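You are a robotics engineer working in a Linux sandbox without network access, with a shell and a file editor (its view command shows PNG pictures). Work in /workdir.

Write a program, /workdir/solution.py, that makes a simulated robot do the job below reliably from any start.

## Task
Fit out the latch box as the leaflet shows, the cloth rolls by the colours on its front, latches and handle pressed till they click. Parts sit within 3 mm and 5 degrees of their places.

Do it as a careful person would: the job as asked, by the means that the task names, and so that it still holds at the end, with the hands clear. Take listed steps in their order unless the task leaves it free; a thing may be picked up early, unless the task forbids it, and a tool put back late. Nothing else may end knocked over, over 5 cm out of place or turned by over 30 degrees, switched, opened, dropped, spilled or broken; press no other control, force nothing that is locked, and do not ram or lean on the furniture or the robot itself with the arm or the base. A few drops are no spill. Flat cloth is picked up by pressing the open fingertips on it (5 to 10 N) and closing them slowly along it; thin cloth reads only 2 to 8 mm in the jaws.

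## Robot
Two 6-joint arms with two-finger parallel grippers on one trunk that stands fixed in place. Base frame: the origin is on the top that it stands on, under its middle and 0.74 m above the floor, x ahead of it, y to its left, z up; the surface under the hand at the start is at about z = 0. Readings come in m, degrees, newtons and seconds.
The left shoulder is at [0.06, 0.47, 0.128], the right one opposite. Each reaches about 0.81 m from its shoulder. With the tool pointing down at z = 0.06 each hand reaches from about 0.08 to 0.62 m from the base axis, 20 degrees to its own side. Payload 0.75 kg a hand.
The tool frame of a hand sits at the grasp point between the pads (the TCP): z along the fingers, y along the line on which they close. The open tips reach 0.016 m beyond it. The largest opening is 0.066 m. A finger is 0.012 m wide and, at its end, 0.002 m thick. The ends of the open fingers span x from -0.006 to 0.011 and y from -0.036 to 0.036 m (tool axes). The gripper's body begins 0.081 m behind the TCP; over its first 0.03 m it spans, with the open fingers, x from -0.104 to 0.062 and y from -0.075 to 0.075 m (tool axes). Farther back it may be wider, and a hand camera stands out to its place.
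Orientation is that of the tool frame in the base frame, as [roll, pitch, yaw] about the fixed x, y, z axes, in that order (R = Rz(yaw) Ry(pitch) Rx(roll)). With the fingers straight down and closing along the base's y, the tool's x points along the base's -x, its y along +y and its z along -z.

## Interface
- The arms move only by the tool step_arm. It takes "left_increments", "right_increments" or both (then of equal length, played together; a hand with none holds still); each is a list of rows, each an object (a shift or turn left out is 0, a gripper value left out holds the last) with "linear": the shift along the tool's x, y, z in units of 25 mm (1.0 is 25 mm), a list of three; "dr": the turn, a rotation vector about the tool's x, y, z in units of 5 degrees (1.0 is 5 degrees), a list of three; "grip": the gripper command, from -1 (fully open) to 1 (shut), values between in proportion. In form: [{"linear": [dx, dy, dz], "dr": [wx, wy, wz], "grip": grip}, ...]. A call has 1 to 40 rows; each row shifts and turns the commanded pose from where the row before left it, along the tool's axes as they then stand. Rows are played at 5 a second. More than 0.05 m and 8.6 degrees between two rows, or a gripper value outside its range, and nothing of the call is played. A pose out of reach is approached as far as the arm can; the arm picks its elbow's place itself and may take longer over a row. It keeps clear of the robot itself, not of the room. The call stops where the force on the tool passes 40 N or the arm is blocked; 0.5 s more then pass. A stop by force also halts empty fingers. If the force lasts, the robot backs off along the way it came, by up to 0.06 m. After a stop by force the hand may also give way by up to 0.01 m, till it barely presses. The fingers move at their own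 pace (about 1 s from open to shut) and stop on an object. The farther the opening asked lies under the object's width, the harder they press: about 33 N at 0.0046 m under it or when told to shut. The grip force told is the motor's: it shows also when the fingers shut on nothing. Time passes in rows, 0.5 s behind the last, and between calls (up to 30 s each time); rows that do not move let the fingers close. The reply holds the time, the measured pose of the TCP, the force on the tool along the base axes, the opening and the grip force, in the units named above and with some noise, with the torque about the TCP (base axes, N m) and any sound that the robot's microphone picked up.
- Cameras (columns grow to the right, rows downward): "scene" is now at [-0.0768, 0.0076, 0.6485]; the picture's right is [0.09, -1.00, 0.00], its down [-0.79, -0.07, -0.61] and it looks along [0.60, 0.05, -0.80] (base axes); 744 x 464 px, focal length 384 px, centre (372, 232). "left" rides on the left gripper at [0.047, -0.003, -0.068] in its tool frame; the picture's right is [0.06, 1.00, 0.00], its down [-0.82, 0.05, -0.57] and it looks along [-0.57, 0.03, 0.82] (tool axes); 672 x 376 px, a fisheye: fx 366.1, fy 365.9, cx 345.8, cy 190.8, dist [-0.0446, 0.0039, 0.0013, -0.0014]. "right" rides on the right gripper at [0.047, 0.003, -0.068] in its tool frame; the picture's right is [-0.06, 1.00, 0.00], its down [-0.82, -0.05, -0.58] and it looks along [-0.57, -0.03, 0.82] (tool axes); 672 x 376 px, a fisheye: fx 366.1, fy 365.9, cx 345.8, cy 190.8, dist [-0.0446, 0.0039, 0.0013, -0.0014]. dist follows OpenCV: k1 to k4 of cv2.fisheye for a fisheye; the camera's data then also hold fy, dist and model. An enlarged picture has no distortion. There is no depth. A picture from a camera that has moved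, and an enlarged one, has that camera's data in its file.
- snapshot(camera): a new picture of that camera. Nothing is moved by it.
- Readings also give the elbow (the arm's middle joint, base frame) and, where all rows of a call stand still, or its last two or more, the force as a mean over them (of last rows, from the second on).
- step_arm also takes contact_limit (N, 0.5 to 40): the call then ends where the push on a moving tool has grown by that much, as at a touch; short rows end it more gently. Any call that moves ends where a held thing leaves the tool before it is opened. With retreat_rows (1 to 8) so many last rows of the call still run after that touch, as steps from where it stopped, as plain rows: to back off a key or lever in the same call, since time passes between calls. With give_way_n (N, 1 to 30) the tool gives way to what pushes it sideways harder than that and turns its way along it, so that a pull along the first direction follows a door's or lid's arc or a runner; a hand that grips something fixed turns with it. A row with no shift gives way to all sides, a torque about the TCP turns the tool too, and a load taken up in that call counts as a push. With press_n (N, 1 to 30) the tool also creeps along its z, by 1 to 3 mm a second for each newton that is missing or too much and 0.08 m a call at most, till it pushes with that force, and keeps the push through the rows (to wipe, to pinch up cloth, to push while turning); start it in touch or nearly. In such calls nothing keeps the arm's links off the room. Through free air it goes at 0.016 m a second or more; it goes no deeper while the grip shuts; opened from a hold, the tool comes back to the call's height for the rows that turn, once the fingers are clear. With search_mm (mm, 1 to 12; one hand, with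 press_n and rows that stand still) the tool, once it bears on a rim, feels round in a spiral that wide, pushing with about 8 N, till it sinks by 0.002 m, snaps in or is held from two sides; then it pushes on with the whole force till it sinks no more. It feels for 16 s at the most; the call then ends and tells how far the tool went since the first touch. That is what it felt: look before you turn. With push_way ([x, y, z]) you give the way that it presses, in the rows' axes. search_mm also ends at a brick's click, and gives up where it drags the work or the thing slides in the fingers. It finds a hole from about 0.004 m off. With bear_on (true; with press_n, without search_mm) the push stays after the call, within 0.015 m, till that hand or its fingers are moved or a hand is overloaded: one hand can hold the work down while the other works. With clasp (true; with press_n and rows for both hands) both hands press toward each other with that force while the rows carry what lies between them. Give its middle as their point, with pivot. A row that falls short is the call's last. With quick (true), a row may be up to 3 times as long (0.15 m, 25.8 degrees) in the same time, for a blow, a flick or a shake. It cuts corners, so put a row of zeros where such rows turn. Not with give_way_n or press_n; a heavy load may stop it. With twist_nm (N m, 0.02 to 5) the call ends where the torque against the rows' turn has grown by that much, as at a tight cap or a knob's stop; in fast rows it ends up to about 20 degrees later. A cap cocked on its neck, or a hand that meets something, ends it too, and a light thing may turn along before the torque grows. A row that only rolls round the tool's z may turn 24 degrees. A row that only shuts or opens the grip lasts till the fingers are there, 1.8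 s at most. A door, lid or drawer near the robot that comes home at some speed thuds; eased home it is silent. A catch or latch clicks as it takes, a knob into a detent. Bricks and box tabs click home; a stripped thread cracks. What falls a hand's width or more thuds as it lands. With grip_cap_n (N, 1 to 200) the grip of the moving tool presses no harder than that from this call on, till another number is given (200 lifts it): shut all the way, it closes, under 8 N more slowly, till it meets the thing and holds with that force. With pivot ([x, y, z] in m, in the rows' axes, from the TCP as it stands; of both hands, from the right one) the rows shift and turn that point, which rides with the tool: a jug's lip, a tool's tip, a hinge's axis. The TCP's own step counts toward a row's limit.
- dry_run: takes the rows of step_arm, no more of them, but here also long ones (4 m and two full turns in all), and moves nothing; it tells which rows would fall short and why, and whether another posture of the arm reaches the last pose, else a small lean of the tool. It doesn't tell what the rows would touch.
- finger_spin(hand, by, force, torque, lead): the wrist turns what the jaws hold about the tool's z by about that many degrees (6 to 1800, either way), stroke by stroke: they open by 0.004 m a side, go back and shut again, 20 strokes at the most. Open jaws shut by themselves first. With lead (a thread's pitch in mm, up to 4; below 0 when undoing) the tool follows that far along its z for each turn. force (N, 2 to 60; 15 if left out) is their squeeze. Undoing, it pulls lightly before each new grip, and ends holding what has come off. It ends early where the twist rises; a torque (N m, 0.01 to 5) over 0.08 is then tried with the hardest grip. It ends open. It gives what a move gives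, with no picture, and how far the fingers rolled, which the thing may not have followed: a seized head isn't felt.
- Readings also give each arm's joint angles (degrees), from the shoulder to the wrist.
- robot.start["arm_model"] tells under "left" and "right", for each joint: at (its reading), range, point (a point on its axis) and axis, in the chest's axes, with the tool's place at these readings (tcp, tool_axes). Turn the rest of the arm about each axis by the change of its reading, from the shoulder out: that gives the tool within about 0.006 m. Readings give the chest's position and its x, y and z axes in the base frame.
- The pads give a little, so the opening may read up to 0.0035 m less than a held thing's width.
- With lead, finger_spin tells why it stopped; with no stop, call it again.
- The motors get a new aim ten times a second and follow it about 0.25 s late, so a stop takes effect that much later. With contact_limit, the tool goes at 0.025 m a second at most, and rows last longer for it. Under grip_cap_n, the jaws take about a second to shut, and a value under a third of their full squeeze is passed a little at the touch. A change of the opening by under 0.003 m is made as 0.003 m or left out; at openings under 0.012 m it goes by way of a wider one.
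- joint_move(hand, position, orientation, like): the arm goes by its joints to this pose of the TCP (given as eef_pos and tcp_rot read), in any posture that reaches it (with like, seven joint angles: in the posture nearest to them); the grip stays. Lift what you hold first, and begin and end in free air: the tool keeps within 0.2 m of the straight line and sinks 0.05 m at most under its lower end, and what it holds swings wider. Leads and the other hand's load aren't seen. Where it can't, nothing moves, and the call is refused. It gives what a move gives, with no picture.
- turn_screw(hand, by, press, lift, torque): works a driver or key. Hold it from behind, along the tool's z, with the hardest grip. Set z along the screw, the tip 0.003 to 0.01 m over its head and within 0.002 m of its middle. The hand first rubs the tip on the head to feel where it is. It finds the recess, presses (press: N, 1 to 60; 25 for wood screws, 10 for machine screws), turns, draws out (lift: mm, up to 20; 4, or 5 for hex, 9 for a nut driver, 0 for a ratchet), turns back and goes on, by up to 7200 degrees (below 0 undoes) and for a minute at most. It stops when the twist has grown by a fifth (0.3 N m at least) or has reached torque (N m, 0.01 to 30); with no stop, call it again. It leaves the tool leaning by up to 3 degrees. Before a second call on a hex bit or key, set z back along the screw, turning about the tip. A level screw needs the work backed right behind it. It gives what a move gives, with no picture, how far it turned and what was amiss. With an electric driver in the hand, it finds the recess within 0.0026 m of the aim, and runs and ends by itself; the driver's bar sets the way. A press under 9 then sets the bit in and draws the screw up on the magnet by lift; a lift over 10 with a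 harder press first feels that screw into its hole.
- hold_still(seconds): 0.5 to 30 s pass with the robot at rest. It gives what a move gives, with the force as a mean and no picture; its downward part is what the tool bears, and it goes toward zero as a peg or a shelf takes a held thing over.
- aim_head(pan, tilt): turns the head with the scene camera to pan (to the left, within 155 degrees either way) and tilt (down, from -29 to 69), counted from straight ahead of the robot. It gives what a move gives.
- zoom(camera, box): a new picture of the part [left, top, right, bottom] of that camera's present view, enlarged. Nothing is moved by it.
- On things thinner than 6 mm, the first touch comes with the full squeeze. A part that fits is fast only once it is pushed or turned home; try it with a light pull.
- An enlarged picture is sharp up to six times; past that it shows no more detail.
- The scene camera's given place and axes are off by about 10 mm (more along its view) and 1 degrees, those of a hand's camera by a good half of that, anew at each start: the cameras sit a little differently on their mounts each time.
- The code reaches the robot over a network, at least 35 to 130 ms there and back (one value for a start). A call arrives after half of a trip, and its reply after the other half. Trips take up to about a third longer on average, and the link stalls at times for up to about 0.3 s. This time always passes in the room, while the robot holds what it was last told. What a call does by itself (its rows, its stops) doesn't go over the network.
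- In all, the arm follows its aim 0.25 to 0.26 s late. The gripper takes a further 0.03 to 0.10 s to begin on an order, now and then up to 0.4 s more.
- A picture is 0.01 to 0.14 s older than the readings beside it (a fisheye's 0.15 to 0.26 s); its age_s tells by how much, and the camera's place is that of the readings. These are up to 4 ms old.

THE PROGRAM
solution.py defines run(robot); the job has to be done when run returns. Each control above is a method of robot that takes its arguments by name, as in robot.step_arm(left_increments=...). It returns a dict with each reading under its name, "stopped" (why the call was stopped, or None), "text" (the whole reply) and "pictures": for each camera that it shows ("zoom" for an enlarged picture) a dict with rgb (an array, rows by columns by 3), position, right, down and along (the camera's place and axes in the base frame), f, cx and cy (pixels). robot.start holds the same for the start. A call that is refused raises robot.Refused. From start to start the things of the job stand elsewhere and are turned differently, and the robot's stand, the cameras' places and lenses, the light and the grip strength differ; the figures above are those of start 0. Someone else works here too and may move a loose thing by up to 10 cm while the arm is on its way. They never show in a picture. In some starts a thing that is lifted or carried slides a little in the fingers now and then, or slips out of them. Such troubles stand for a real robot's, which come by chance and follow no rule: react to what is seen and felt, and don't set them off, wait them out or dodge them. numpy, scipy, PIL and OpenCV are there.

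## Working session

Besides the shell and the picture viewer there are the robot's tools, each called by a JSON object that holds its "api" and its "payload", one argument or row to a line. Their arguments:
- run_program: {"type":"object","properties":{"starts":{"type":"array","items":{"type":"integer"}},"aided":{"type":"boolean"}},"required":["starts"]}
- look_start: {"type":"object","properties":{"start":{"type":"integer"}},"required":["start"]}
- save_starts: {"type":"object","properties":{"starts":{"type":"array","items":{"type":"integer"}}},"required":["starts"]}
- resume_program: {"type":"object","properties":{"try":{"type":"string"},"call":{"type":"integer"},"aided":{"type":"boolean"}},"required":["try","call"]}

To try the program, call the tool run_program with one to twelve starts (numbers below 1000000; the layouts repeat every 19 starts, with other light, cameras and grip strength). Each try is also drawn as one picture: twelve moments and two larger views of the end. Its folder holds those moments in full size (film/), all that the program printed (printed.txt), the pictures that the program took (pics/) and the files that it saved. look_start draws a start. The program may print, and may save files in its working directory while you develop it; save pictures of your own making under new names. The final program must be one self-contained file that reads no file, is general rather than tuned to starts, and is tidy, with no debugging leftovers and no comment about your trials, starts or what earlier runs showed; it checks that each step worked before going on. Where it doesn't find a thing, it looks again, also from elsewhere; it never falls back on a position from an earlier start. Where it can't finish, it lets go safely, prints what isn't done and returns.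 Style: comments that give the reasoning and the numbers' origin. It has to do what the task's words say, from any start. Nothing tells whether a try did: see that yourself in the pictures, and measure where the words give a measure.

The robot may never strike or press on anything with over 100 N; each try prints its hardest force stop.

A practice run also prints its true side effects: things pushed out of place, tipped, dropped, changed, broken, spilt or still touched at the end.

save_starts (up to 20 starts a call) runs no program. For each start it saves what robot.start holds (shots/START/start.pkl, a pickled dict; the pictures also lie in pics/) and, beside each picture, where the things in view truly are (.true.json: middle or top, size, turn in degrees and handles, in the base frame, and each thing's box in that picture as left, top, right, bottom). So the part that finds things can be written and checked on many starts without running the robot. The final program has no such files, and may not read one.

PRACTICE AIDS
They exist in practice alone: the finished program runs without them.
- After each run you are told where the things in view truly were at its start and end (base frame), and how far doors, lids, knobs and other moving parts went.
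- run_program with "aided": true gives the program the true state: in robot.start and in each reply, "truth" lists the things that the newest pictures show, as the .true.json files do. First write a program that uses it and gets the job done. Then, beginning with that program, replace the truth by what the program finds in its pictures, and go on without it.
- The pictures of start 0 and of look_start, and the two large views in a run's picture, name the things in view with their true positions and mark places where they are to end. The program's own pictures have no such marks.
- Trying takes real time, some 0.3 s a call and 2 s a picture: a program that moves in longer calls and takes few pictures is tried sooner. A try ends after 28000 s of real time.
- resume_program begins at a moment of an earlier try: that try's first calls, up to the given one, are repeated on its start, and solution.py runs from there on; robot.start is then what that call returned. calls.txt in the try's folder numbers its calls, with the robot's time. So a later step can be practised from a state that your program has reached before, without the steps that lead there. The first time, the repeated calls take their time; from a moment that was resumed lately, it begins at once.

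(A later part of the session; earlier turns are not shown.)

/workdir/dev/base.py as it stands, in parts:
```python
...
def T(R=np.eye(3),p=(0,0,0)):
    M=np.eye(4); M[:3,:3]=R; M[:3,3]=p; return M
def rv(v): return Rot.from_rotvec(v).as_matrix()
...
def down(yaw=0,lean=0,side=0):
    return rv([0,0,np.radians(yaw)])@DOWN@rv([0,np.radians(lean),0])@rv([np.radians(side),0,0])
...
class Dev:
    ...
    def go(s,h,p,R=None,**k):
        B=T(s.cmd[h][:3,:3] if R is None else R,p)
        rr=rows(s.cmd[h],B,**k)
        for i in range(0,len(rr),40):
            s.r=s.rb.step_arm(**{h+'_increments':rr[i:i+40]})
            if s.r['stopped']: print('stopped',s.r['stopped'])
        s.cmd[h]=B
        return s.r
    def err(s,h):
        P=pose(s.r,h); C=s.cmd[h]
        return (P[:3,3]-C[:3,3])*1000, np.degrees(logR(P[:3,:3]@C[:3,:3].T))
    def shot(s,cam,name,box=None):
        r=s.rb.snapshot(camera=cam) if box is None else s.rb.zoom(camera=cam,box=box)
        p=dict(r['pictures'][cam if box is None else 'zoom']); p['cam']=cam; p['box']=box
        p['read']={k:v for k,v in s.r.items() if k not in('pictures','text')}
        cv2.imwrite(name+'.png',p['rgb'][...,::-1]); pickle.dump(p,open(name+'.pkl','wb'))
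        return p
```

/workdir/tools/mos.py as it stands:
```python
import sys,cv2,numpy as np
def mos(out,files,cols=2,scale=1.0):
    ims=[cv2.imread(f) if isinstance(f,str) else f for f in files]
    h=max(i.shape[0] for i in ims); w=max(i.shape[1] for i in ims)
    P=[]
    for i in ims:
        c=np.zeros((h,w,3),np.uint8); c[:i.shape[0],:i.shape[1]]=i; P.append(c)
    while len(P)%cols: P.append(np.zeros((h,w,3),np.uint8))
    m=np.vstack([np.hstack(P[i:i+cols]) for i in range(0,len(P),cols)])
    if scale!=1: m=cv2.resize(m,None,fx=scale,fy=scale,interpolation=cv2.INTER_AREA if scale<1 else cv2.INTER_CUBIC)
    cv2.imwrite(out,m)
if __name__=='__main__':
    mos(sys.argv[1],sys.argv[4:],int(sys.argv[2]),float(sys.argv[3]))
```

View /tmp/m1.png

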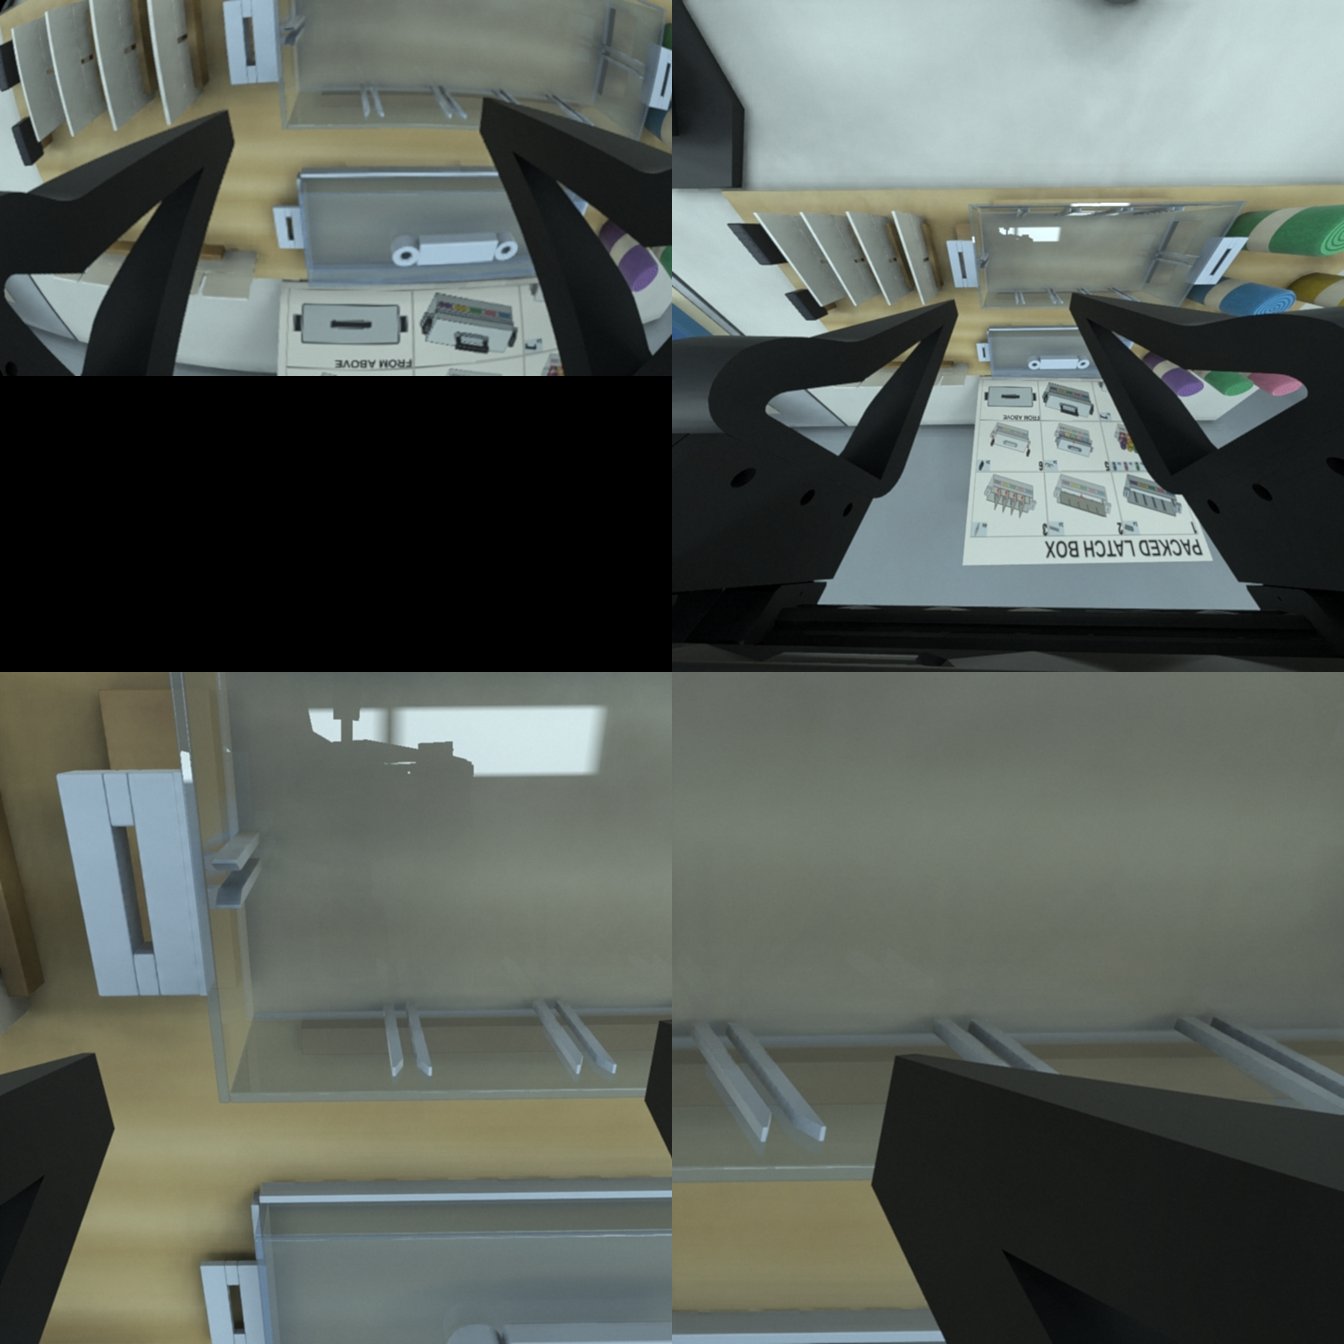

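```bash
cd /workdir; cat > solution.py <<'E'
import sys,os
sys.path.insert(0,'/workdir/dev')
from base import *
def sbox(p,P,half):
    d=np.array(P)-p['position']; u=p['cx']+p['f']*(d@p['right'])/(d@p['along']); v=p['cy']+p['f']*(d@p['down'])/(d@p['along'])
    w=p['f']*half/(d@p['along']); return [int(max(0,u-w)),int(max(0,v-w*0.62)),int(min(744,u+w)),int(min(464,v+w*0.62))]
def run(robot):
    t0=time.time()
    D=Dev(robot)
    o=[t for t in robot.start['truth'] if t['name']=='long divider'][0]['centre'][1]+0.311
    D.go('left',[0.25,0.45,0.33],down()); D.go('right',[0.25,-0.5,0.33],down())
    p=D.shot('scene','s0')
    for k,(P,hf) in dict(box=([0.24,o,0.05],0.19),boxL=([0.24,o+0.08,0.05],0.1),boxR=([0.24,o-0.09,0.05],0.1),lid=([0.41,o,0.03],0.19),div=([0.25,o-0.3,0.04],0.16),long=([0.41,o-0.3,0.04],0.16),roll=([0.33,o+0.3,0.05],0.22),all=([0.33,o,0.05],0.5)).items():
        D.shot('scene','s_'+k,sbox(p,P,hf))
    W=[96,0,596,376]; M=[196,0,496,230]
    i=0
    for h,P,R,b in [('right',[0.24,o-0.38,0.16],down(),M),('right',[0.24,o-0.42,0.09],down(90),M),('right',[0.2,o-0.50,0.06],down(90,-25),M),('right',[0.24,o-0.28,0.16],down(),W),('right',[0.37,o-0.3,0.15],down(),W),('right',[0.43,o-0.3,0.14],down(),W),('right',[0.43,o-0.3,0.14],down(90),W),
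        ('right',[0.40,o-0.12,0.14],down(90,-20),W),('right',[0.36,o-0.10,0.16],down(0,-10),W),('right',[0.24,o-0.14,0.16],down(),M),('right',[0.24,o-0.08,0.18],down(),W),('right',[0.24,o-0.10,0.18],down(90),W),('right',[0.24,o-0.06,0.18],down(90,-25),W),('right',[0.14,o-0.12,0.16],down(50,-25),W),('right',[0.14,o-0.14,0.08],down(50,-25),W),('right',[0.14,o-0.14,0.2],down(50,-25),None),('right',[0.25,-0.45,0.3],down(),None),
        ('left',[0.3,o+0.3,0.2],down(),W),('left',[0.24,o+0.13,0.17],down(),M),('left',[0.24,o+0.07,0.18],down(),W),('left',[0.24,o+0.07,0.18],down(-45),W),('left',[0.24,o+0.05,0.18],down(-90,-20),W),('left',[0.40,o+0.08,0.16],down(-90,-20),W),('left',[0.14,o+0.1,0.16],down(-50,-25),W)]:
        D.go(h,P,R)
        if b is None: continue
        print(i,h,*D.err(h)); D.shot(h,'h%02d'%i,b); i+=1
    print(time.time()-t0, time.strftime('%X'))
E
```

```text
(no output)
```

{"api": "run_program", "payload": {
  "starts": [0,5,10,12],
  "aided": true
}}

```text
start 0: the program ran to its end; ended at 65 s after 57 calls; force stops 3, the hardest at 40 N; side effects: none; picture: runs/005_start0/film.png
truly, at the start (base frame, m): long divider middle [0.456, -0.311, 0.041], turned -90.0 degrees; short divider middle [0.241, -0.211, 0.041], turned -90.0 degrees; short divider middle [0.241, -0.256, 0.041], turned -90.0 degrees; short divider middle [0.241, -0.301, 0.041], turned -90.0 degrees; short divider middle [0.241, -0.346, 0.041], turned -90.0 degrees; blue cloth roll middle [0.29, 0.219, 0.054], turned -90.0 degrees; blue cloth roll middle [0.213, 0.389, 0.054], turned -90.0 degrees; pink cloth roll middle [0.444, 0.389, 0.054], turned -90.0 degrees; pink cloth roll middle [0.367, 0.389, 0.054], turned -90.0 degrees; green cloth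 roll middle [0.213, 0.219, 0.054], turned -90.0 degrees; green cloth roll middle [0.444, 0.304, 0.054], turned -90.0 degrees; yellow cloth roll middle [0.355, 0.31, 0.054], turned 11.0 degrees; yellow cloth roll middle [0.29, 0.389, 0.054], turned -90.0 degrees; purple cloth roll middle [0.444, 0.219, 0.054], turned -90.0 degrees; purple cloth roll middle [0.367, 0.219, 0.054], turned -90.0 degrees; clear lid middle [0.416, -0.006, 0.035], turned -90.0 degrees
truly, at the end (base frame, m): long divider middle [0.456, -0.311, 0.041], turned -90.0 degrees; short divider middle [0.241, -0.211, 0.041], turned -90.0 degrees; short divider middle [0.241, -0.256, 0.041], turned -90.0 degrees; short divider middle [0.241, -0.301, 0.041], turned -90.0 degrees; short divider middle [0.241, -0.346, 0.041], turned -90.0 degrees; blue cloth roll middle [0.29, 0.219, 0.054], turned -90.0 degrees; blue cloth roll middle [0.213, 0.389, 0.054], turned -90.0 degrees; pink cloth roll middle [0.444, 0.389, 0.054], turned -90.0 degrees; pink cloth roll middle [0.367, 0.389, 0.054], turned -90.0 degrees; green cloth roll middle [0.213, 0.219, 0.054], turned -90.0 degrees; green cloth roll middle [0.444, 0.304, 0.054], turned -90.0 degrees; yellow cloth roll middle [0.355, 0.31, 0.054], turned 11.0 degrees; yellow cloth roll middle [0.29, 0.389, 0.054], turned -90.0 degrees; purple cloth roll middle [0.444, 0.219, 0.054], turned -90.0 degrees; purple cloth roll middle [0.367, 0.219, 0.054], turned -90.0 degrees; clear lid middle [0.416, -0.006, 0.035], turned -90.0 degrees
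0 right [ 0.2 -1.7  6.1] [ 0.8    -0.9     0.0063]
1 right [1.4 1.7 3.9] [ 0.6    -0.8    -0.0042]
2 right [20.8 34.5 14.5] [-10.396   -1.0727   0.0258]
3 right [ 16.1  45.6 -29.6] [-10.3982  -0.9157   0.1178]
4 right [ 12.5  46.4 -24. ] [-10.2999  -0.5984  -0.0539]
5 right [ 13.   45.2 -23.5] [-10.2004  -0.4898  -0.1442]
6 right [ 15.3  44.9 -23.8] [-10.4006  -0.1631  -0.3807]
7 right [ 16.6  37.2 -56.9] [-11.3     -0.0099   0.0997]
8 right [ 17.   43.9 -62. ] [-10.7289  -0.287    0.092 ]
stopped stopped in row 5 (right hand): the force on the tool passed its limit at 40 N (the readings are from after the stop); the commanded pose is now the measured one
9 right [ 54.6  54.9 -54.2] [-9.8974 -4.3659 -2.9857]
10 right [ 59.9  56.6 -64.9] [-9.7936 -4.3769 -2.8821]
11 right [ 56.9  61.1 -76.3] [-11.2229  -3.7274  -3.2897]
12 right [ 59.1  58.7 -83.3] [-11.548   -3.6221  -2.915 ]
stopped stopped in row 7 (right hand): the force on the tool passed its limit at 40 N (the readings are from after the stop); the commanded pose is now the measured one
13 right [ 97.1  75.8 -38.8] [-7.8527 -8.2251  5.7419]
stopped stopped in row 3 (right hand): the force on the tool passed its limit at 40 N (the readings are from after the stop); the commanded pose is now the measured one
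14 right [128.4  85.4  -0.2] [ -4.3929 -12.5785   9.0591]
15 left [-1.1  2.2  4. ] [-0.8    -0.0014  0.2   ]
16 left [-1.2  4.8  1.3] [-0.0007  0.4     0.2   ]
17 left [0.5 2.1 1.1] [-0.3002  0.1997  0.1005]
18 left [0.  1.1 1.3] [-0.1414 -0.0004  0.2999]
19 left [  0.5  -1.2 -11.5] [1.296  0.7616 0.3349]
20 left [-1.9  1.2  0.1] [-0.1  0.  -0. ]
21 left [ 1.8 -2.7 -6.1] [0.558  0.1132 0.2256]
66.63301682472229 06:12:52

start 5: the program ran to its end; ended at 61 s after 57 calls; force stops 1, the hardest at 40 N; side effects: none; picture: runs/005_start5/film.png
truly, at the start (base frame, m): long divider middle [0.456, -0.261, 0.041], turned -90.0 degrees; short divider middle [0.241, -0.161, 0.041], turned -90.0 degrees; short divider middle [0.241, -0.206, 0.041], turned -90.0 degrees; short divider middle [0.241, -0.251, 0.041], turned -90.0 degrees; short divider middle [0.241, -0.296, 0.041], turned -90.0 degrees; blue cloth roll middle [0.29, 0.269, 0.054], turned -90.0 degrees; blue cloth roll middle [0.213, 0.439, 0.054], turned -90.0 degrees; pink cloth roll middle [0.444, 0.439, 0.054], turned -90.0 degrees; pink cloth roll middle [0.367, 0.439, 0.054], turned -90.0 degrees; green cloth roll middle [0.213, 0.269, 0.054], turned -90.0 degrees; green cloth roll middle [0.444, 0.354, 0.054], turned -90.0 degrees; yellow cloth roll middle [0.337, 0.351, 0.054], turned -135.0 degrees; yellow cloth roll middle [0.29, 0.439, 0.054], turned -90.0 degrees; purple cloth roll middle [0.444, 0.269, 0.054], turned -90.0 degrees; purple cloth roll middle [0.367, 0.269, 0.054], turned -90.0 degrees; clear lid middle [0.416, 0.044, 0.035], turned -90.0 degrees
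truly, at the end (base frame, m): long divider middle [0.456, -0.261, 0.041], turned -90.0 degrees; short divider middle [0.241, -0.161, 0.041], turned -90.0 degrees; short divider middle [0.241, -0.206, 0.041], turned -90.0 degrees; short divider middle [0.241, -0.251, 0.041], turned -90.0 degrees; short divider middle [0.241, -0.296, 0.041], turned -90.0 degrees; blue cloth roll middle [0.29, 0.269, 0.054], turned -90.0 degrees; blue cloth roll middle [0.213, 0.439, 0.054], turned -90.0 degrees; pink cloth roll middle [0.444, 0.439, 0.054], turned -90.0 degrees; pink cloth roll middle [0.367, 0.439, 0.054], turned -90.0 degrees; green cloth roll middle [0.213, 0.269, 0.054], turned -90.0 degrees; green cloth roll middle [0.444, 0.354, 0.054], turned -90.0 degrees; yellow cloth roll middle [0.337, 0.351, 0.054], turned -135.0 degrees; yellow cloth roll middle [0.29, 0.439, 0.054], turned -90.0 degrees; purple cloth roll middle [0.444, 0.269, 0.054], turned -90.0 degrees; purple cloth roll middle [0.367, 0.269, 0.054], turned -90.0 degrees; clear lid middle [0.416, 0.044, 0.035], turned -90.0 degrees
0 right [0.7 0.5 6.8] [ 0.7993 -0.4014 -0.1972]
1 right [0.2 1.8 3.3] [ 0.6994 -0.7006 -0.1043]
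2 right [18.2 33.5 11.2] [-9.4     0.1878  0.0695]
3 right [ 16.6  42.7 -27.2] [-9.6993 -0.416   0.1657]
4 right [ 12.5  44.1 -22.5] [-9.7001 -0.0913 -0.1082]
5 right [ 13.6  42.9 -23.5] [-9.6     0.0084 -0.0998]
6 right [ 15.3  42.1 -22.4] [-9.6997  0.1252 -0.3077]
7 right [ 16.8  34.8 -55.4] [-10.4999   0.106   -0.0742]
8 right [ 16.8  42.3 -57.2] [-9.9448 -0.1649  0.1414]
9 right [ 40.9  38.3 -50. ] [-10.0665  -2.4308  -3.2274]
10 right [ 29.3  42.6 -55.2] [-9.5198 -1.4719 -1.6291]
stopped stopped in row 6 (right hand): the force on the tool passed its limit at 40 N (the readings are from after the stop); the commanded pose is now the measured one
11 right [ 36.1  60.2 -49.2] [ -5.6159  -6.846  -68.9214]
12 right [ 73.7  33.8 -66.5] [ -7.7959  -6.927  -68.865 ]
13 right [109.5 142.7 -51.2] [ -5.5674  -5.9836 -57.4953]
14 right [101.2 146.1 -34.4] [ -3.9607  -6.3288 -56.7295]
15 left [1.4 1.5 3.2] [-0.6    -0.0016  0.3   ]
16 left [-1.1  5.8 -1.3] [0.3984 0.601  0.2979]
17 left [ 1.9  4.8 -1.5] [0.0995 0.3002 0.1997]
18 left [ 0.9  3.  -1.4] [-0.0007  0.2828  0.3003]
19 left [ 2.3 -0.2 -8.8] [1.1963 0.8541 0.201 ]
20 left [-1.4  1.9 -2.6] [-0.0025  0.5638  0.2948]
21 left [ 3.8 -1.6 -3.9] [0.4998 0.1823 0.0837]
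65.73027396202087 06:12:49

start 10: the program ran to its end; ended at 49 s after 57 calls; force stops 1, the hardest at 47 N; side effects: none; picture: runs/005_start10/film.png
truly, at the start (base frame, m): long divider middle [0.456, -0.361, 0.041], turned -90.0 degrees; short divider middle [0.241, -0.261, 0.041], turned -90.0 degrees; short divider middle [0.241, -0.306, 0.041], turned -90.0 degrees; short divider middle [0.241, -0.351, 0.041], turned -90.0 degrees; short divider middle [0.241, -0.396, 0.041], turned -90.0 degrees; blue cloth roll middle [0.29, 0.169, 0.054], turned -90.0 degrees; blue cloth roll middle [0.213, 0.339, 0.054], turned -90.0 degrees; pink cloth roll middle [0.444, 0.339, 0.054], turned -90.0 degrees; pink cloth roll middle [0.367, 0.339, 0.054], turned -90.0 degrees; green cloth roll middle [0.213, 0.169, 0.054], turned -90.0 degrees; green cloth roll middle [0.444, 0.254, 0.054], turned -90.0 degrees; yellow cloth roll middle [0.338, 0.288, 0.054], turned -117.0 degrees; yellow cloth roll middle [0.29, 0.339, 0.054], turned -90.0 degrees; purple cloth roll middle [0.444, 0.169, 0.054], turned -90.0 degrees; purple cloth roll middle [0.367, 0.169, 0.054], turned -90.0 degrees; clear lid middle [0.416, -0.056, 0.035], turned -90.0 degrees
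truly, at the end (base frame, m): long divider middle [0.456, -0.361, 0.041], turned -90.0 degrees; short divider middle [0.241, -0.261, 0.041], turned -90.0 degrees; short divider middle [0.241, -0.306, 0.041], turned -90.0 degrees; short divider middle [0.241, -0.351, 0.041], turned -90.0 degrees; short divider middle [0.241, -0.396, 0.041], turned -90.0 degrees; blue cloth roll middle [0.29, 0.169, 0.054], turned -90.0 degrees; blue cloth roll middle [0.213, 0.339, 0.054], turned -90.0 degrees; pink cloth roll middle [0.444, 0.339, 0.054], turned -90.0 degrees; pink cloth roll middle [0.367, 0.339, 0.054], turned -90.0 degrees; green cloth roll middle [0.213, 0.169, 0.054], turned -90.0 degrees; green cloth roll middle [0.444, 0.254, 0.054], turned -90.0 degrees; yellow cloth roll middle [0.338, 0.288, 0.054], turned -117.0 degrees; yellow cloth roll middle [0.29, 0.339, 0.054], turned -90.0 degrees; purple cloth roll middle [0.444, 0.169, 0.054], turned -90.0 degrees; purple cloth roll middle [0.367, 0.169, 0.054], turned -90.0 degrees; clear lid middle [0.416, -0.056, 0.035], turned -90.0 degrees
0 right [0.9 0.3 4.7] [ 0.1    -1.      0.0009]
1 right [2.3 1.1 3.9] [ 0.0986 -0.8002 -0.2007]
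2 right [14.4 22.4 10. ] [-7.2968 -1.1375 -0.1376]
3 right [ -25.9 -197.8  -90.2] [ 13.1238 -14.8118  89.1356]
4 right [-156.  -177.8  -80.2] [ 13.2023 -14.89    89.1258]
5 right [-216.1 -177.7  -70.3] [ 13.2023 -14.89    89.1258]
6 right [-216.5 -177.4  -70.8] [18.0092 -1.033   0.8032]
7 right [-186.5 -357.4  -70.9] [-1.8908 -1.0563  0.6408]
8 right [-146.6 -377.3  -90.9] [ 5.5943 -7.1633 90.5644]
9 right [  11.8 -448.8 -109.3] [ 6.9507 -7.359  90.2683]
10 right [ -42.8 -519.2 -113.1] [ 6.6468 -7.8263 90.3217]
11 right [ -40.5 -495.1 -112.4] [ 8.9356 -2.141  24.6607]
12 right [ -50.4 -510.3 -105.9] [ 0.4312 -2.8072 24.2896]
13 right [ -11.7 -543.2 -110.8] [ 0.9506 -3.7908 26.3297]
stopped stopped in row 3 (right hand): the force on the tool passed its limit at 47 N (the readings are from after the stop); the commanded pose is now the measured one
14 right [  -7.4 -531.9  -59. ] [ 1.226  -2.8801 24.0225]
15 left [-1.9  5.2  0.2] [-0.5007  0.3991  0.2017]
16 left [1.8 3.  2.4] [-0.4998 -0.1009  0.1996]
17 left [2.4 4.1 0.8] [-0.3998 -0.1007  0.1997]
18 left [2.2 2.  1.8] [-0.2117 -0.072   0.6998]
19 left [  2.5  -0.5 -12. ] [1.3982 0.2917 0.6008]
20 left [0.  2.5 1.6] [-0.2    -0.0005  0.3   ]
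21 left [ 4.6 -2.5 -7.1] [ 0.7331 -0.0973  0.0512]
55.37139081954956 06:12:38

start 12: the program ran to its end; ended at 62 s after 57 calls; force stops 0; side effects: none; picture: runs/005_start12/film.png
truly, at the start (base frame, m): long divider middle [0.456, -0.211, 0.041], turned -90.0 degrees; short divider middle [0.241, -0.111, 0.041], turned -90.0 degrees; short divider middle [0.241, -0.156, 0.041], turned -90.0 degrees; short divider middle [0.241, -0.201, 0.041], turned -90.0 degrees; short divider middle [0.241, -0.246, 0.041], turned -90.0 degrees; blue cloth roll middle [0.29, 0.319, 0.054], turned -90.0 degrees; blue cloth roll middle [0.213, 0.489, 0.054], turned -90.0 degrees; pink cloth roll middle [0.444, 0.489, 0.054], turned -90.0 degrees; pink cloth roll middle [0.367, 0.489, 0.054], turned -90.0 degrees; green cloth roll middle [0.213, 0.319, 0.054], turned -90.0 degrees; green cloth roll middle [0.444, 0.404, 0.054], turned -90.0 degrees; yellow cloth roll middle [0.367, 0.404, 0.054], turned -90.0 degrees; yellow cloth roll middle [0.29, 0.489, 0.054], turned -90.0 degrees; purple cloth roll middle [0.444, 0.319, 0.054], turned -90.0 degrees; purple cloth roll middle [0.367, 0.319, 0.054], turned -90.0 degrees; clear lid middle [0.416, 0.094, 0.035], turned -90.0 degrees
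truly, at the end (base frame, m): long divider middle [0.456, -0.211, 0.041], turned -90.0 degrees; short divider middle [0.241, -0.111, 0.041], turned -90.0 degrees; short divider middle [0.241, -0.156, 0.041], turned -90.0 degrees; short divider middle [0.241, -0.201, 0.041], turned -90.0 degrees; short divider middle [0.241, -0.246, 0.041], turned -90.0 degrees; blue cloth roll middle [0.29, 0.319, 0.054], turned -90.0 degrees; blue cloth roll middle [0.213, 0.489, 0.054], turned -90.0 degrees; pink cloth roll middle [0.444, 0.489, 0.054], turned -90.0 degrees; pink cloth roll middle [0.367, 0.489, 0.054], turned -90.0 degrees; green cloth roll middle [0.213, 0.319, 0.054], turned -90.0 degrees; green cloth roll middle [0.444, 0.404, 0.054], turned -90.0 degrees; yellow cloth roll middle [0.367, 0.404, 0.054], turned -90.0 degrees; yellow cloth roll middle [0.29, 0.489, 0.054], turned -90.0 degrees; purple cloth roll middle [0.444, 0.319, 0.054], turned -90.0 degrees; purple cloth roll middle [0.367, 0.319, 0.054], turned -90.0 degrees; clear lid middle [0.416, 0.094, 0.035], turned -90.0 degrees
0 right [ 0.4 -1.7  6.9] [ 1.0986 -0.8019 -0.1923]
1 right [1.9 1.6 5.2] [ 1.1    -0.8    -0.0077]
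2 right [10.1 18.   6.1] [-4.9    -0.0924 -0.0384]
3 right [  8.1  21.2 -12.5] [-5.1989 -0.6087  0.1726]
4 right [ 5.1 23.6 -9.9] [-5.0002 -0.2954 -0.113 ]
5 right [  5.1  22.5 -10.2] [-5.0002 -0.1955 -0.1087]
6 right [ 6.8 23.1 -9.1] [-4.9005 -0.187  -0.2913]
7 right [  7.4  18.  -26. ] [-5.8003 -0.1811 -0.2587]
8 right [ 11.3  21.4 -28.4] [-4.299  -0.6713  6.4174]
9 right [ 18.    9.6 -42.5] [-6.1991 -0.2465  6.3992]
10 right [ 10.9   7.4 -32.7] [-4.9619 -0.8739  6.2698]
11 right [ 10.9  11.3 -49.6] [-6.615   0.0478  6.0702]
12 right [  6.7   9.1 -52.4] [-6.7087 -0.0955  6.5034]
13 right [ 15.6  -1.2 -41.1] [-5.7555 -0.6059  6.3619]
14 right [ 17.6  -6.6 -21.6] [-4.1799 -1.149   6.3119]
15 left [-0.9  0.9  5.7] [-0.6995 -0.6006  0.0963]
16 left [-2.1  3.6  0.7] [0.1    0.0001 0.1   ]
17 left [-1.4  2.2  0.4] [-0.1998 -0.2002  0.0997]
18 left [-0.4  0.7  1. ] [-0.2112 -0.3541  0.3003]
19 left [ 0.1 -1.4 -5.8] [ 1.0996  0.4724 -0.0665]
20 left [-2.7  0.2  1.6] [-0.1    -0.0001  0.1   ]
21 left [ 1.8 -2.9 -1.6] [ 0.0211 -0.3367  0.0273]
62.015344858169556 06:12:46
```

```bash
cd /workdir; ls runs; tail -qn1 runs/00[5-9]*/printed.txt
```

```text
002_start1
003_start0
004_start0
005_start0
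005_start10
005_start12
005_start5
66.63301682472229 06:12:52
55.37139081954956 06:12:38
62.015344858169556 06:12:46
65.73027396202087 06:12:49
```

```bash
cd /workdir/runs/005_start12; python3 ../../tools/mos.py /tmp/m1.png 3 0.9 h00.png h01.png h02.png h04.png h07.png h09.png; python3 ../../tools/mos.py /tmp/m2.png 3 0.9 h11.png h14.png h15.png h16.png h18.png h20.png
```

```text
(no output)
```

View /tmp/m1.png

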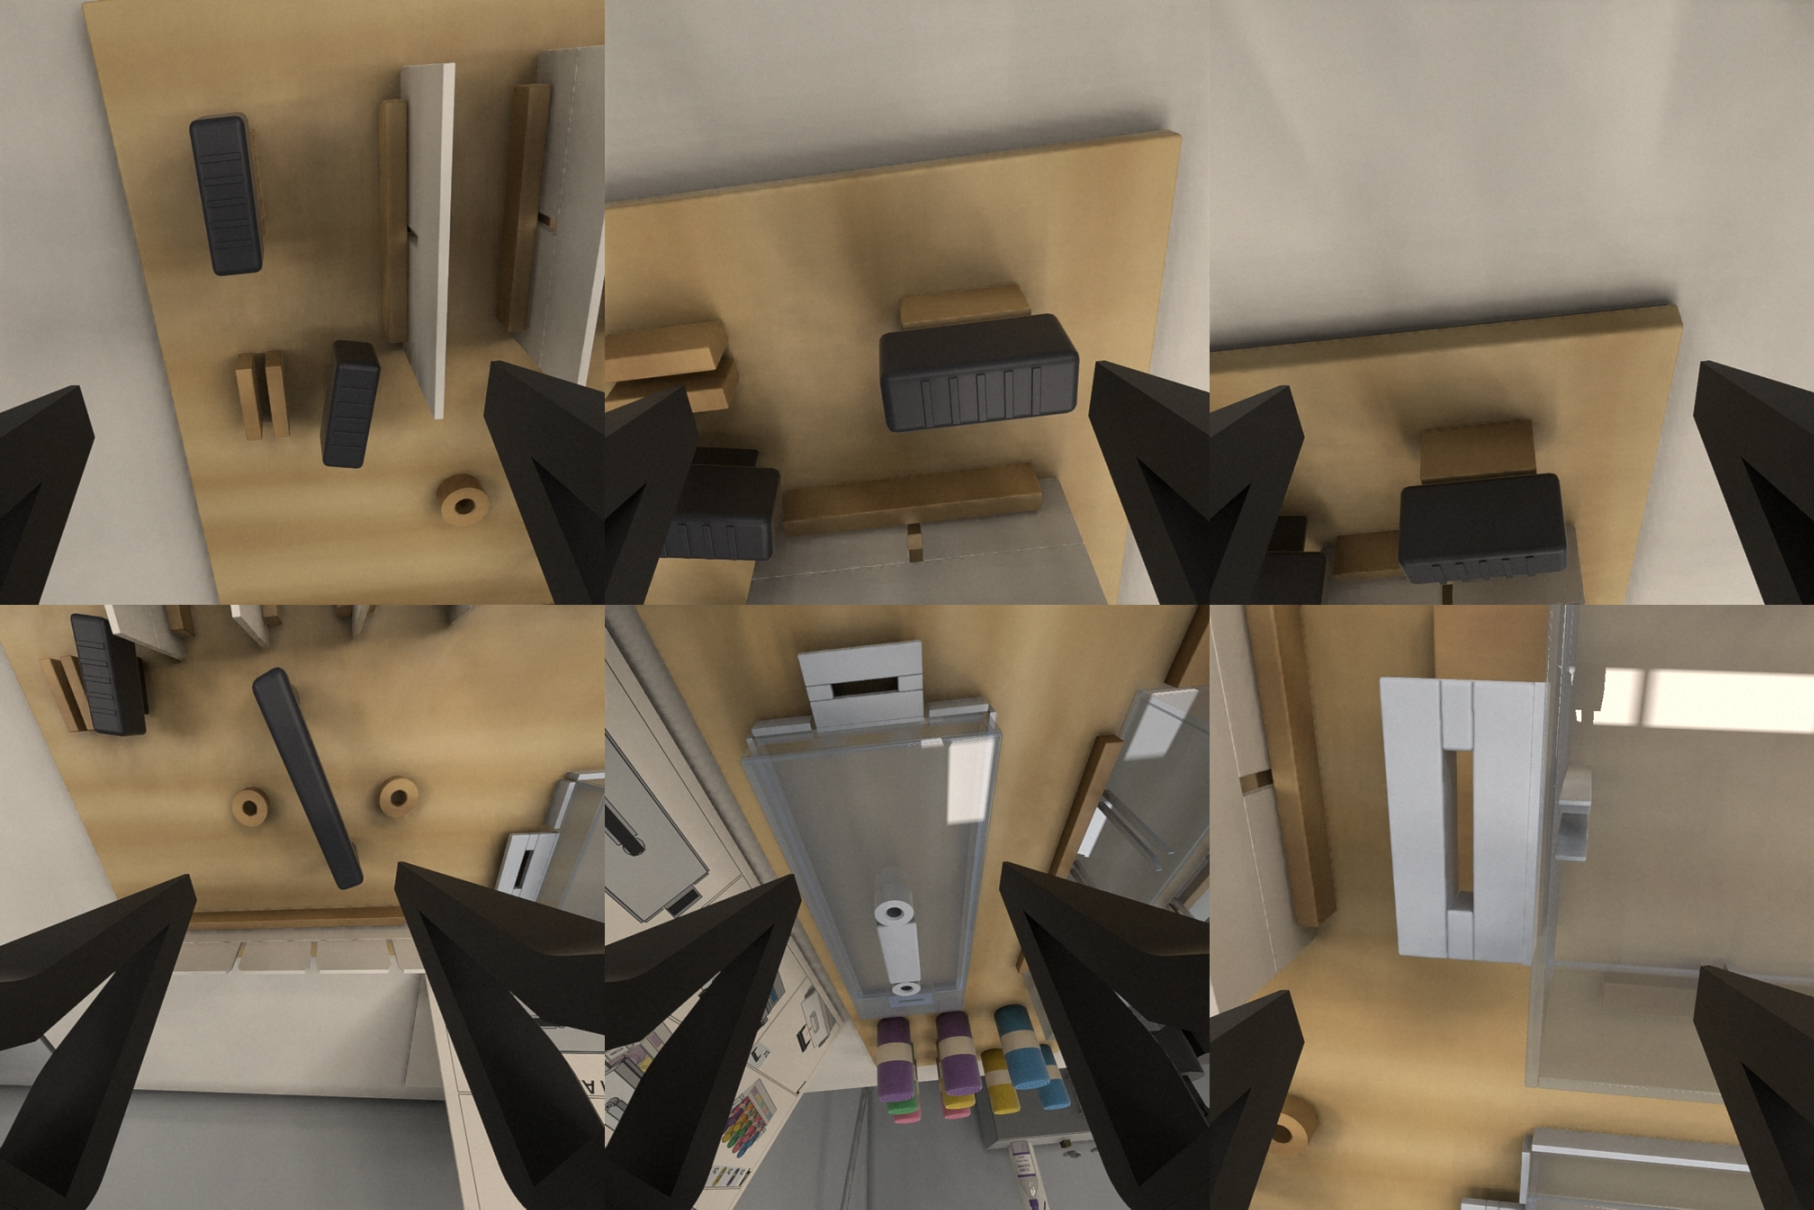

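View /tmp/m2.png

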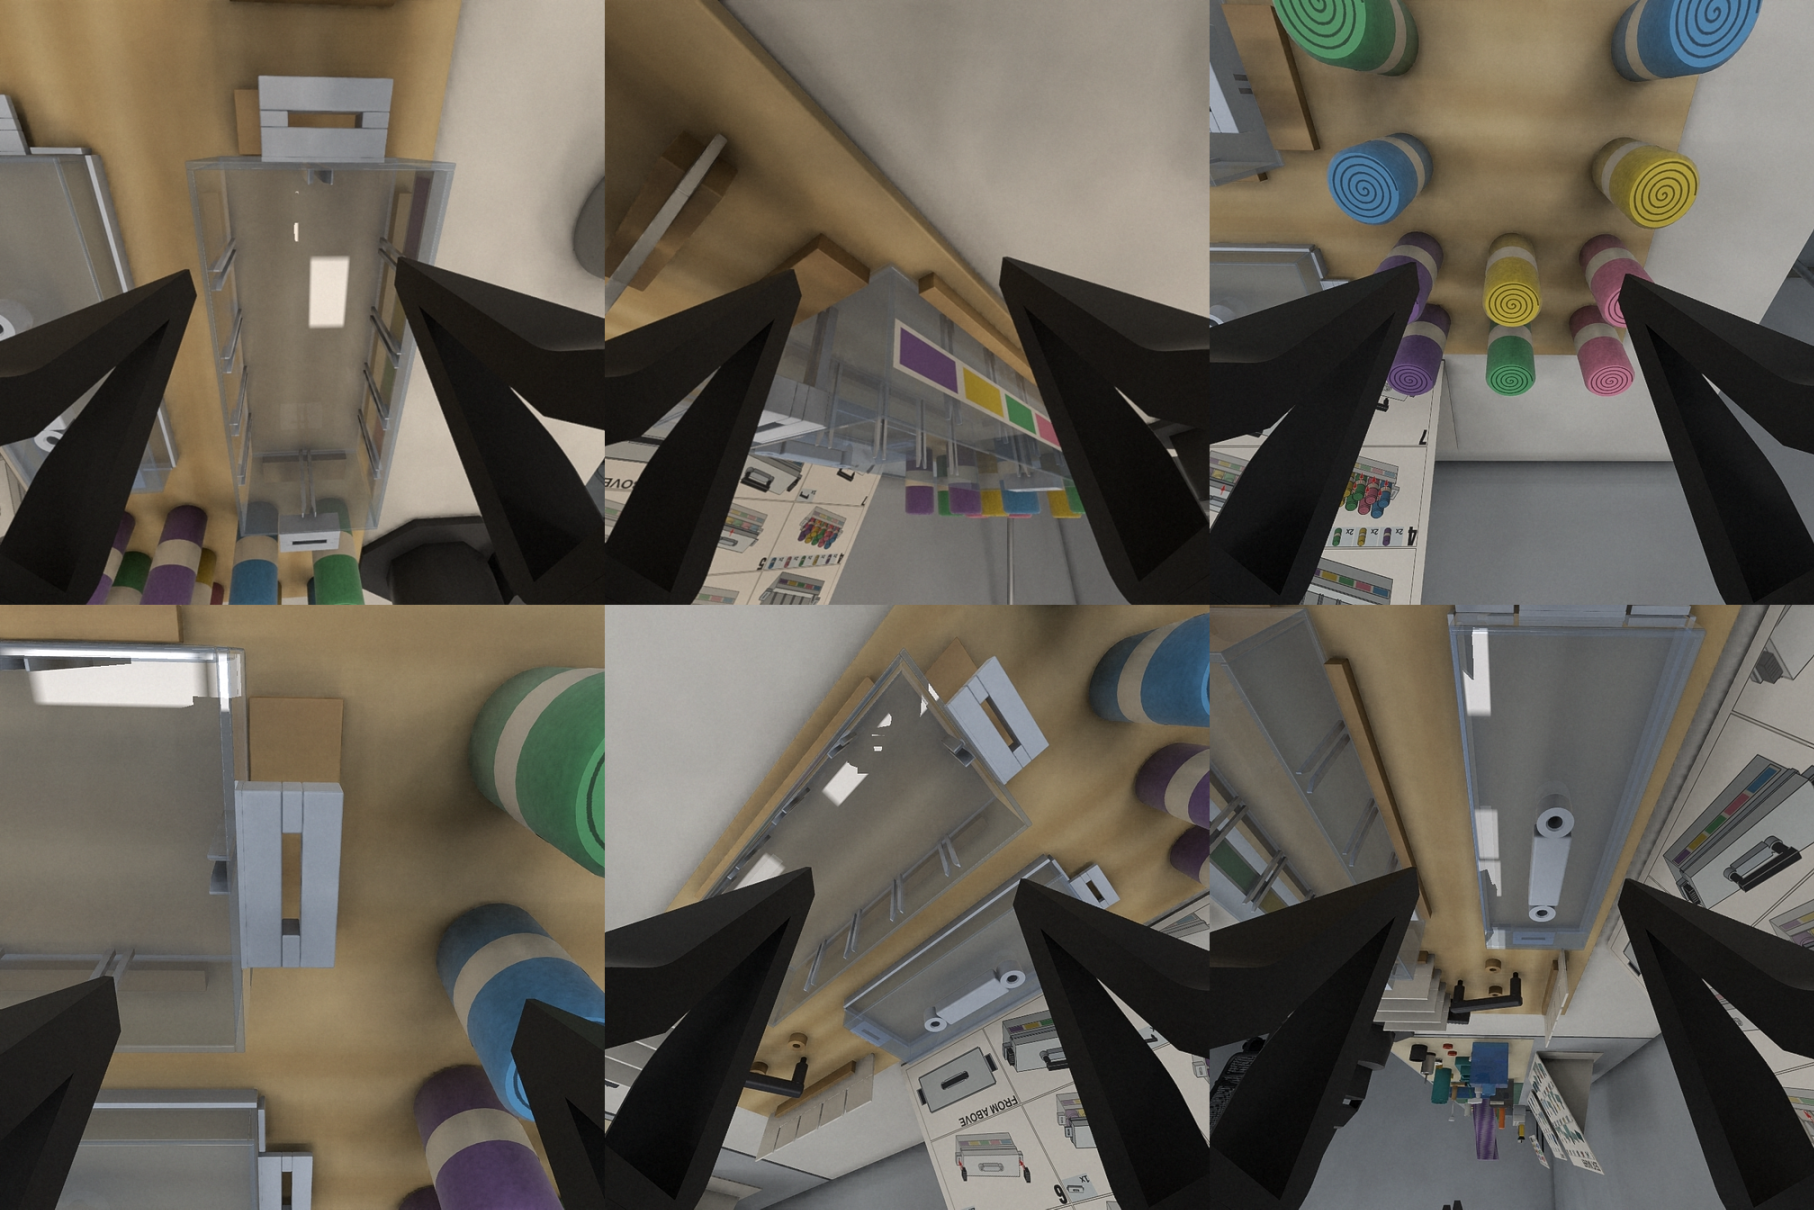

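```bash
cd /workdir; cat > /tmp/tri.py <<'E'
import sys; sys.path.insert(0,'/workdir/dev')
from base import *
from scipy.optimize import least_squares
L=lambda n: pickle.load(open(f'runs/003_start0/z_{n}.pkl','rb'))
P={n:L(n) for n in['div','long','roll','boxL','boxR','lid','latch','box']}
p=P['div']; C0=T(np.c_[p['right'],p['down'],p['along']],p['position']); C0[:3,:3]=Rot.from_matrix(C0[:3,:3]).as_matrix()
def cam(x): return T(rv(x[3:6])@C0[:3,:3],C0[:3,3]+x[:3])
def pr(C,n,X):
    q=C[:3,:3].T@(np.array(X)-C[:3,3]); p=P[n]; return np.array([p['cx']+p['f']*q[0]/q[2],p['cy']+p['f']*q[1]/q[2]])-.5
obs=[]
for y,a,b in zip([-.211,-.256,-.301,-.346],[(102,63),(222,72),(342,81),(462,90)],[(140,304),(271,314),(402,324),(535,336)]):
    obs+=[('div',(.29,y,.072),a),('div',(.192,y,.072),b)]
obs+=[('long',(.456,-.1865,.072),(71,64)),('long',(.456,-.4355,.072),(706,110))]
for xy,uv in [((.444,.389),(315,49)),((.444,.304),(431,56)),((.444,.219),(555,61)),((.367,.389),(272,129)),((.367,.219),(531,146)),((.29,.389),(223,221)),((.29,.219),(500,243)),((.213,.389),(168,333)),((.213,.219),(465,356))]:
    obs.append(('roll',xy+(.098,),uv))
s=least_squares(lambda x:np.concatenate([pr(cam(x),n,X)-uv for n,X,uv in obs]),np.zeros(6),loss='soft_l1'); print(s.x,np.abs(s.fun).mean())
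C=cam(s.x)
def ray(n,uv):
    p=P[n]; return C[:3,:3]@np.array([(uv[0]+.5-p['cx'])/p['f'],(uv[1]+.5-p['cy'])/p['f'],1])
def on(n,uv,ax,val):
    d=ray(n,uv); return (C[:3,3]+d*(val-C[ax,3])/d[ax])*1000
def show(t,*a): print(t,np.round(on(*a),1))
show('box bottom nl','boxL',(201,396),2,.01); show('box bottom nr','boxR',(467,437),2,.01)
x0=on('boxL',(201,396),2,.01)[0]/1000
show('rim nl','boxL',(178,301),0,x0); show('rim nr','boxR',(508,352),0,x0)
zr=on('boxL',(178,301),0,x0)[2]/1000
show('rim fl','boxL',(234,11),2,zr); show('rim fr','boxR',(486,67),2,zr)
for uv in[(135,81),(218,86),(108,210),(163,109),(178,110),(145,185),(160,186)]: show('tabL','boxL',uv,2,zr-0.0)
show('tab low','boxL',(114,230),0,on('boxL',(108,210),2,zr)[0]/1000)
for uv in[(209,337),(350,348),(211,361),(349,372),(372,351),(511,361),(195,333)]: show('strip','boxL',uv,0,x0)
xf=on('boxL',(234,11),2,zr)[0]/1000
for uv in[(377,46),(408,48),(531,57),(562,60),(380,143),(390,143),(401,144),(412,144)]: show('rib','boxL',uv,0,xf-0.006)
show('stop','boxL',(253,437),2,.01); show('stop','boxR',(412,473-464+455),2,.01); show('stopL','boxL',(111,358),2,.01);show('stopL top','boxL',(110,345),2,.018);show('stop top','boxL',(252,427),2,.018);show('stop top','boxL',(254,399),2,.018); show('far stop','boxL',(304,88),2,.018);show('far stop','boxR',(397,127),2,.018)
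for uv in[(140+0,0)]: pass
show('lid bottom nl','lid',(82,329),2,.01); show('lid bottom nr','lid',(657,369),2,.01)
for uv in[(277,180),(478,189),(302,163),(456,174),(299,206),(456,216)]: show('boss','lid',uv,2,.059)
for uv in[(109,103),(656,141),(85,275),(662,310)]: show('lidtop','lid',uv,2,.045)
for uv in[(48,176),(94,178),(33,253),(66,193),(75,193),(60,238),(713,303),(706,223)]: show('lidtab','lid',uv,2,.022)
for z in(.05,.06):
  for uv in[(1087-744,330),(1315-744,258),(1332-744,278),(1095-744,352)]: show('handle','long',uv,2,z)
show('foot','long',(1060-744,407),2,.01);show('foot','long',(1255-744,343),2,.01)
show('ring','long',(919-744,331),2,.02);show('ring','long',(1160-744,352),2,.02)
for uv in[(313,53),(355,53),(388,155),(345,158),(383,257),(425,257),(465,378),(422,382)]: show('latch','latch',uv,2,.05)
show('board','latch',(346,0),2,.01);show('board','div',(0,432),2,.01);show('board','long',(0,92),2,.01);show('board','roll',(135,460),2,.01)
E
python3 /tmp/tri.py
```

```text
[-0.0054  0.0039  0.0049 -0.0193 -0.0084 -0.013 ] 1.040744420280049
box bottom nl [191.1 123.3  10. ]
box bottom nr [ 190.9 -136.2   10. ]
rim nl [191.1 123.3  78.5]
rim nr [ 191.1 -135.3   77.5]
rim fl [295.5 123.3  78.5]
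rim fr [ 295.6 -135.5   78.5]
tabL [265.9 150.5  78.5]
tabL [266.5 123.8  78.5]
tabL [219.3 150.   78.5]
tabL [256.4 139.7  78.5]
tabL [256.5 134.9  78.5]
tabL [228.9 140.3  78.5]
tabL [229.  135.6  78.5]
tab low [219.3 149.8  65.6]
strip [191.1 116.2  55.2]
strip [191.1  72.7  55.5]
strip [191.1 117.3  37.7]
strip [191.1  73.8  37.9]
strip [191.1  65.9  54.6]
strip [191.1  23.2  55.5]
strip [191.1 120.3  57.2]
rib [289.5  75.5  73.3]
rib [289.5  65.3  73.5]
rib [289.5  24.9  73.8]
rib [289.5  14.7  73.4]
rib [289.5  76.6  10.6]
rib [289.5  73.   11.2]
rib [289.5  69.2  11.1]
rib [289.5  65.3  11.7]
stop [178.8 104.4  10. ]
stop [ 179.8 -117.1   10. ]
stopL [201.6 154.8  10. ]
stopL top [202.5 154.2  18. ]
stop top [178.8 104.   18. ]
stop top [188.1 104.9  18. ]
far stop [305.1 105.2  18. ]
far stop [ 305.9 -116.    18. ]
lid bottom nl [361.5 122.6  10. ]
lid bottom nr [ 363.3 -136.6   10. ]
boss [416.3  39.4  59. ]
boss [419.6 -50.6  59. ]
boss [427.4  28.9  59. ]
boss [427.4 -40.6  59. ]
boss [402.3  28.5  59. ]
boss [403.1 -41.   59. ]
lidtop [468. 123.  45.]
lidtop [ 468.7 -135.3   45. ]
lidtop [366.  119.5  45. ]
lidtop [ 370.3 -132.5   45. ]
lidtab [439.6 149.6  22. ]
lidtab [440.4 127.7  22. ]
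lidtab [393.3 149.1  22. ]
lidtab [430.  139.5  22. ]
lidtab [430.4 135.3  22. ]
lidtab [403.1 138.2  22. ]
lidtab [ 393.5 -161.3   22. ]
lidtab [ 440.1 -161.5   22. ]
handle [ 352.8 -282.7   50. ]
handle [ 394.8 -377.    50. ]
handle [ 385.7 -381.1   50. ]
handle [ 343.1 -283.9   50. ]
handle [ 345.6 -277.9   60. ]
handle [ 386.9 -370.5   60. ]
handle [ 377.9 -374.6   60. ]
handle [ 336. -279.   60.]
foot [ 344.2 -285.1   10. ]
foot [ 381.4 -368.    10. ]
ring [ 367.9 -231.4   20. ]
ring [ 366.5 -323.9   20. ]
latch [ 321.6 -399.3   50. ]
latch [ 323.  -414.5   50. ]
latch [ 281.7 -413.4   50. ]
latch [ 279.2 -398.    50. ]
latch [ 242.1 -399.6   50. ]
latch [ 243.3 -413.8   50. ]
latch [ 201.  -412.9   50. ]
latch [ 198.4 -398.5   50. ]
board [ 374.4 -446.6   10. ]
board [ 166.3 -175.5   10. ]
board [ 494.8 -175.6   10. ]
board [171.6 431.6  10. ]
```

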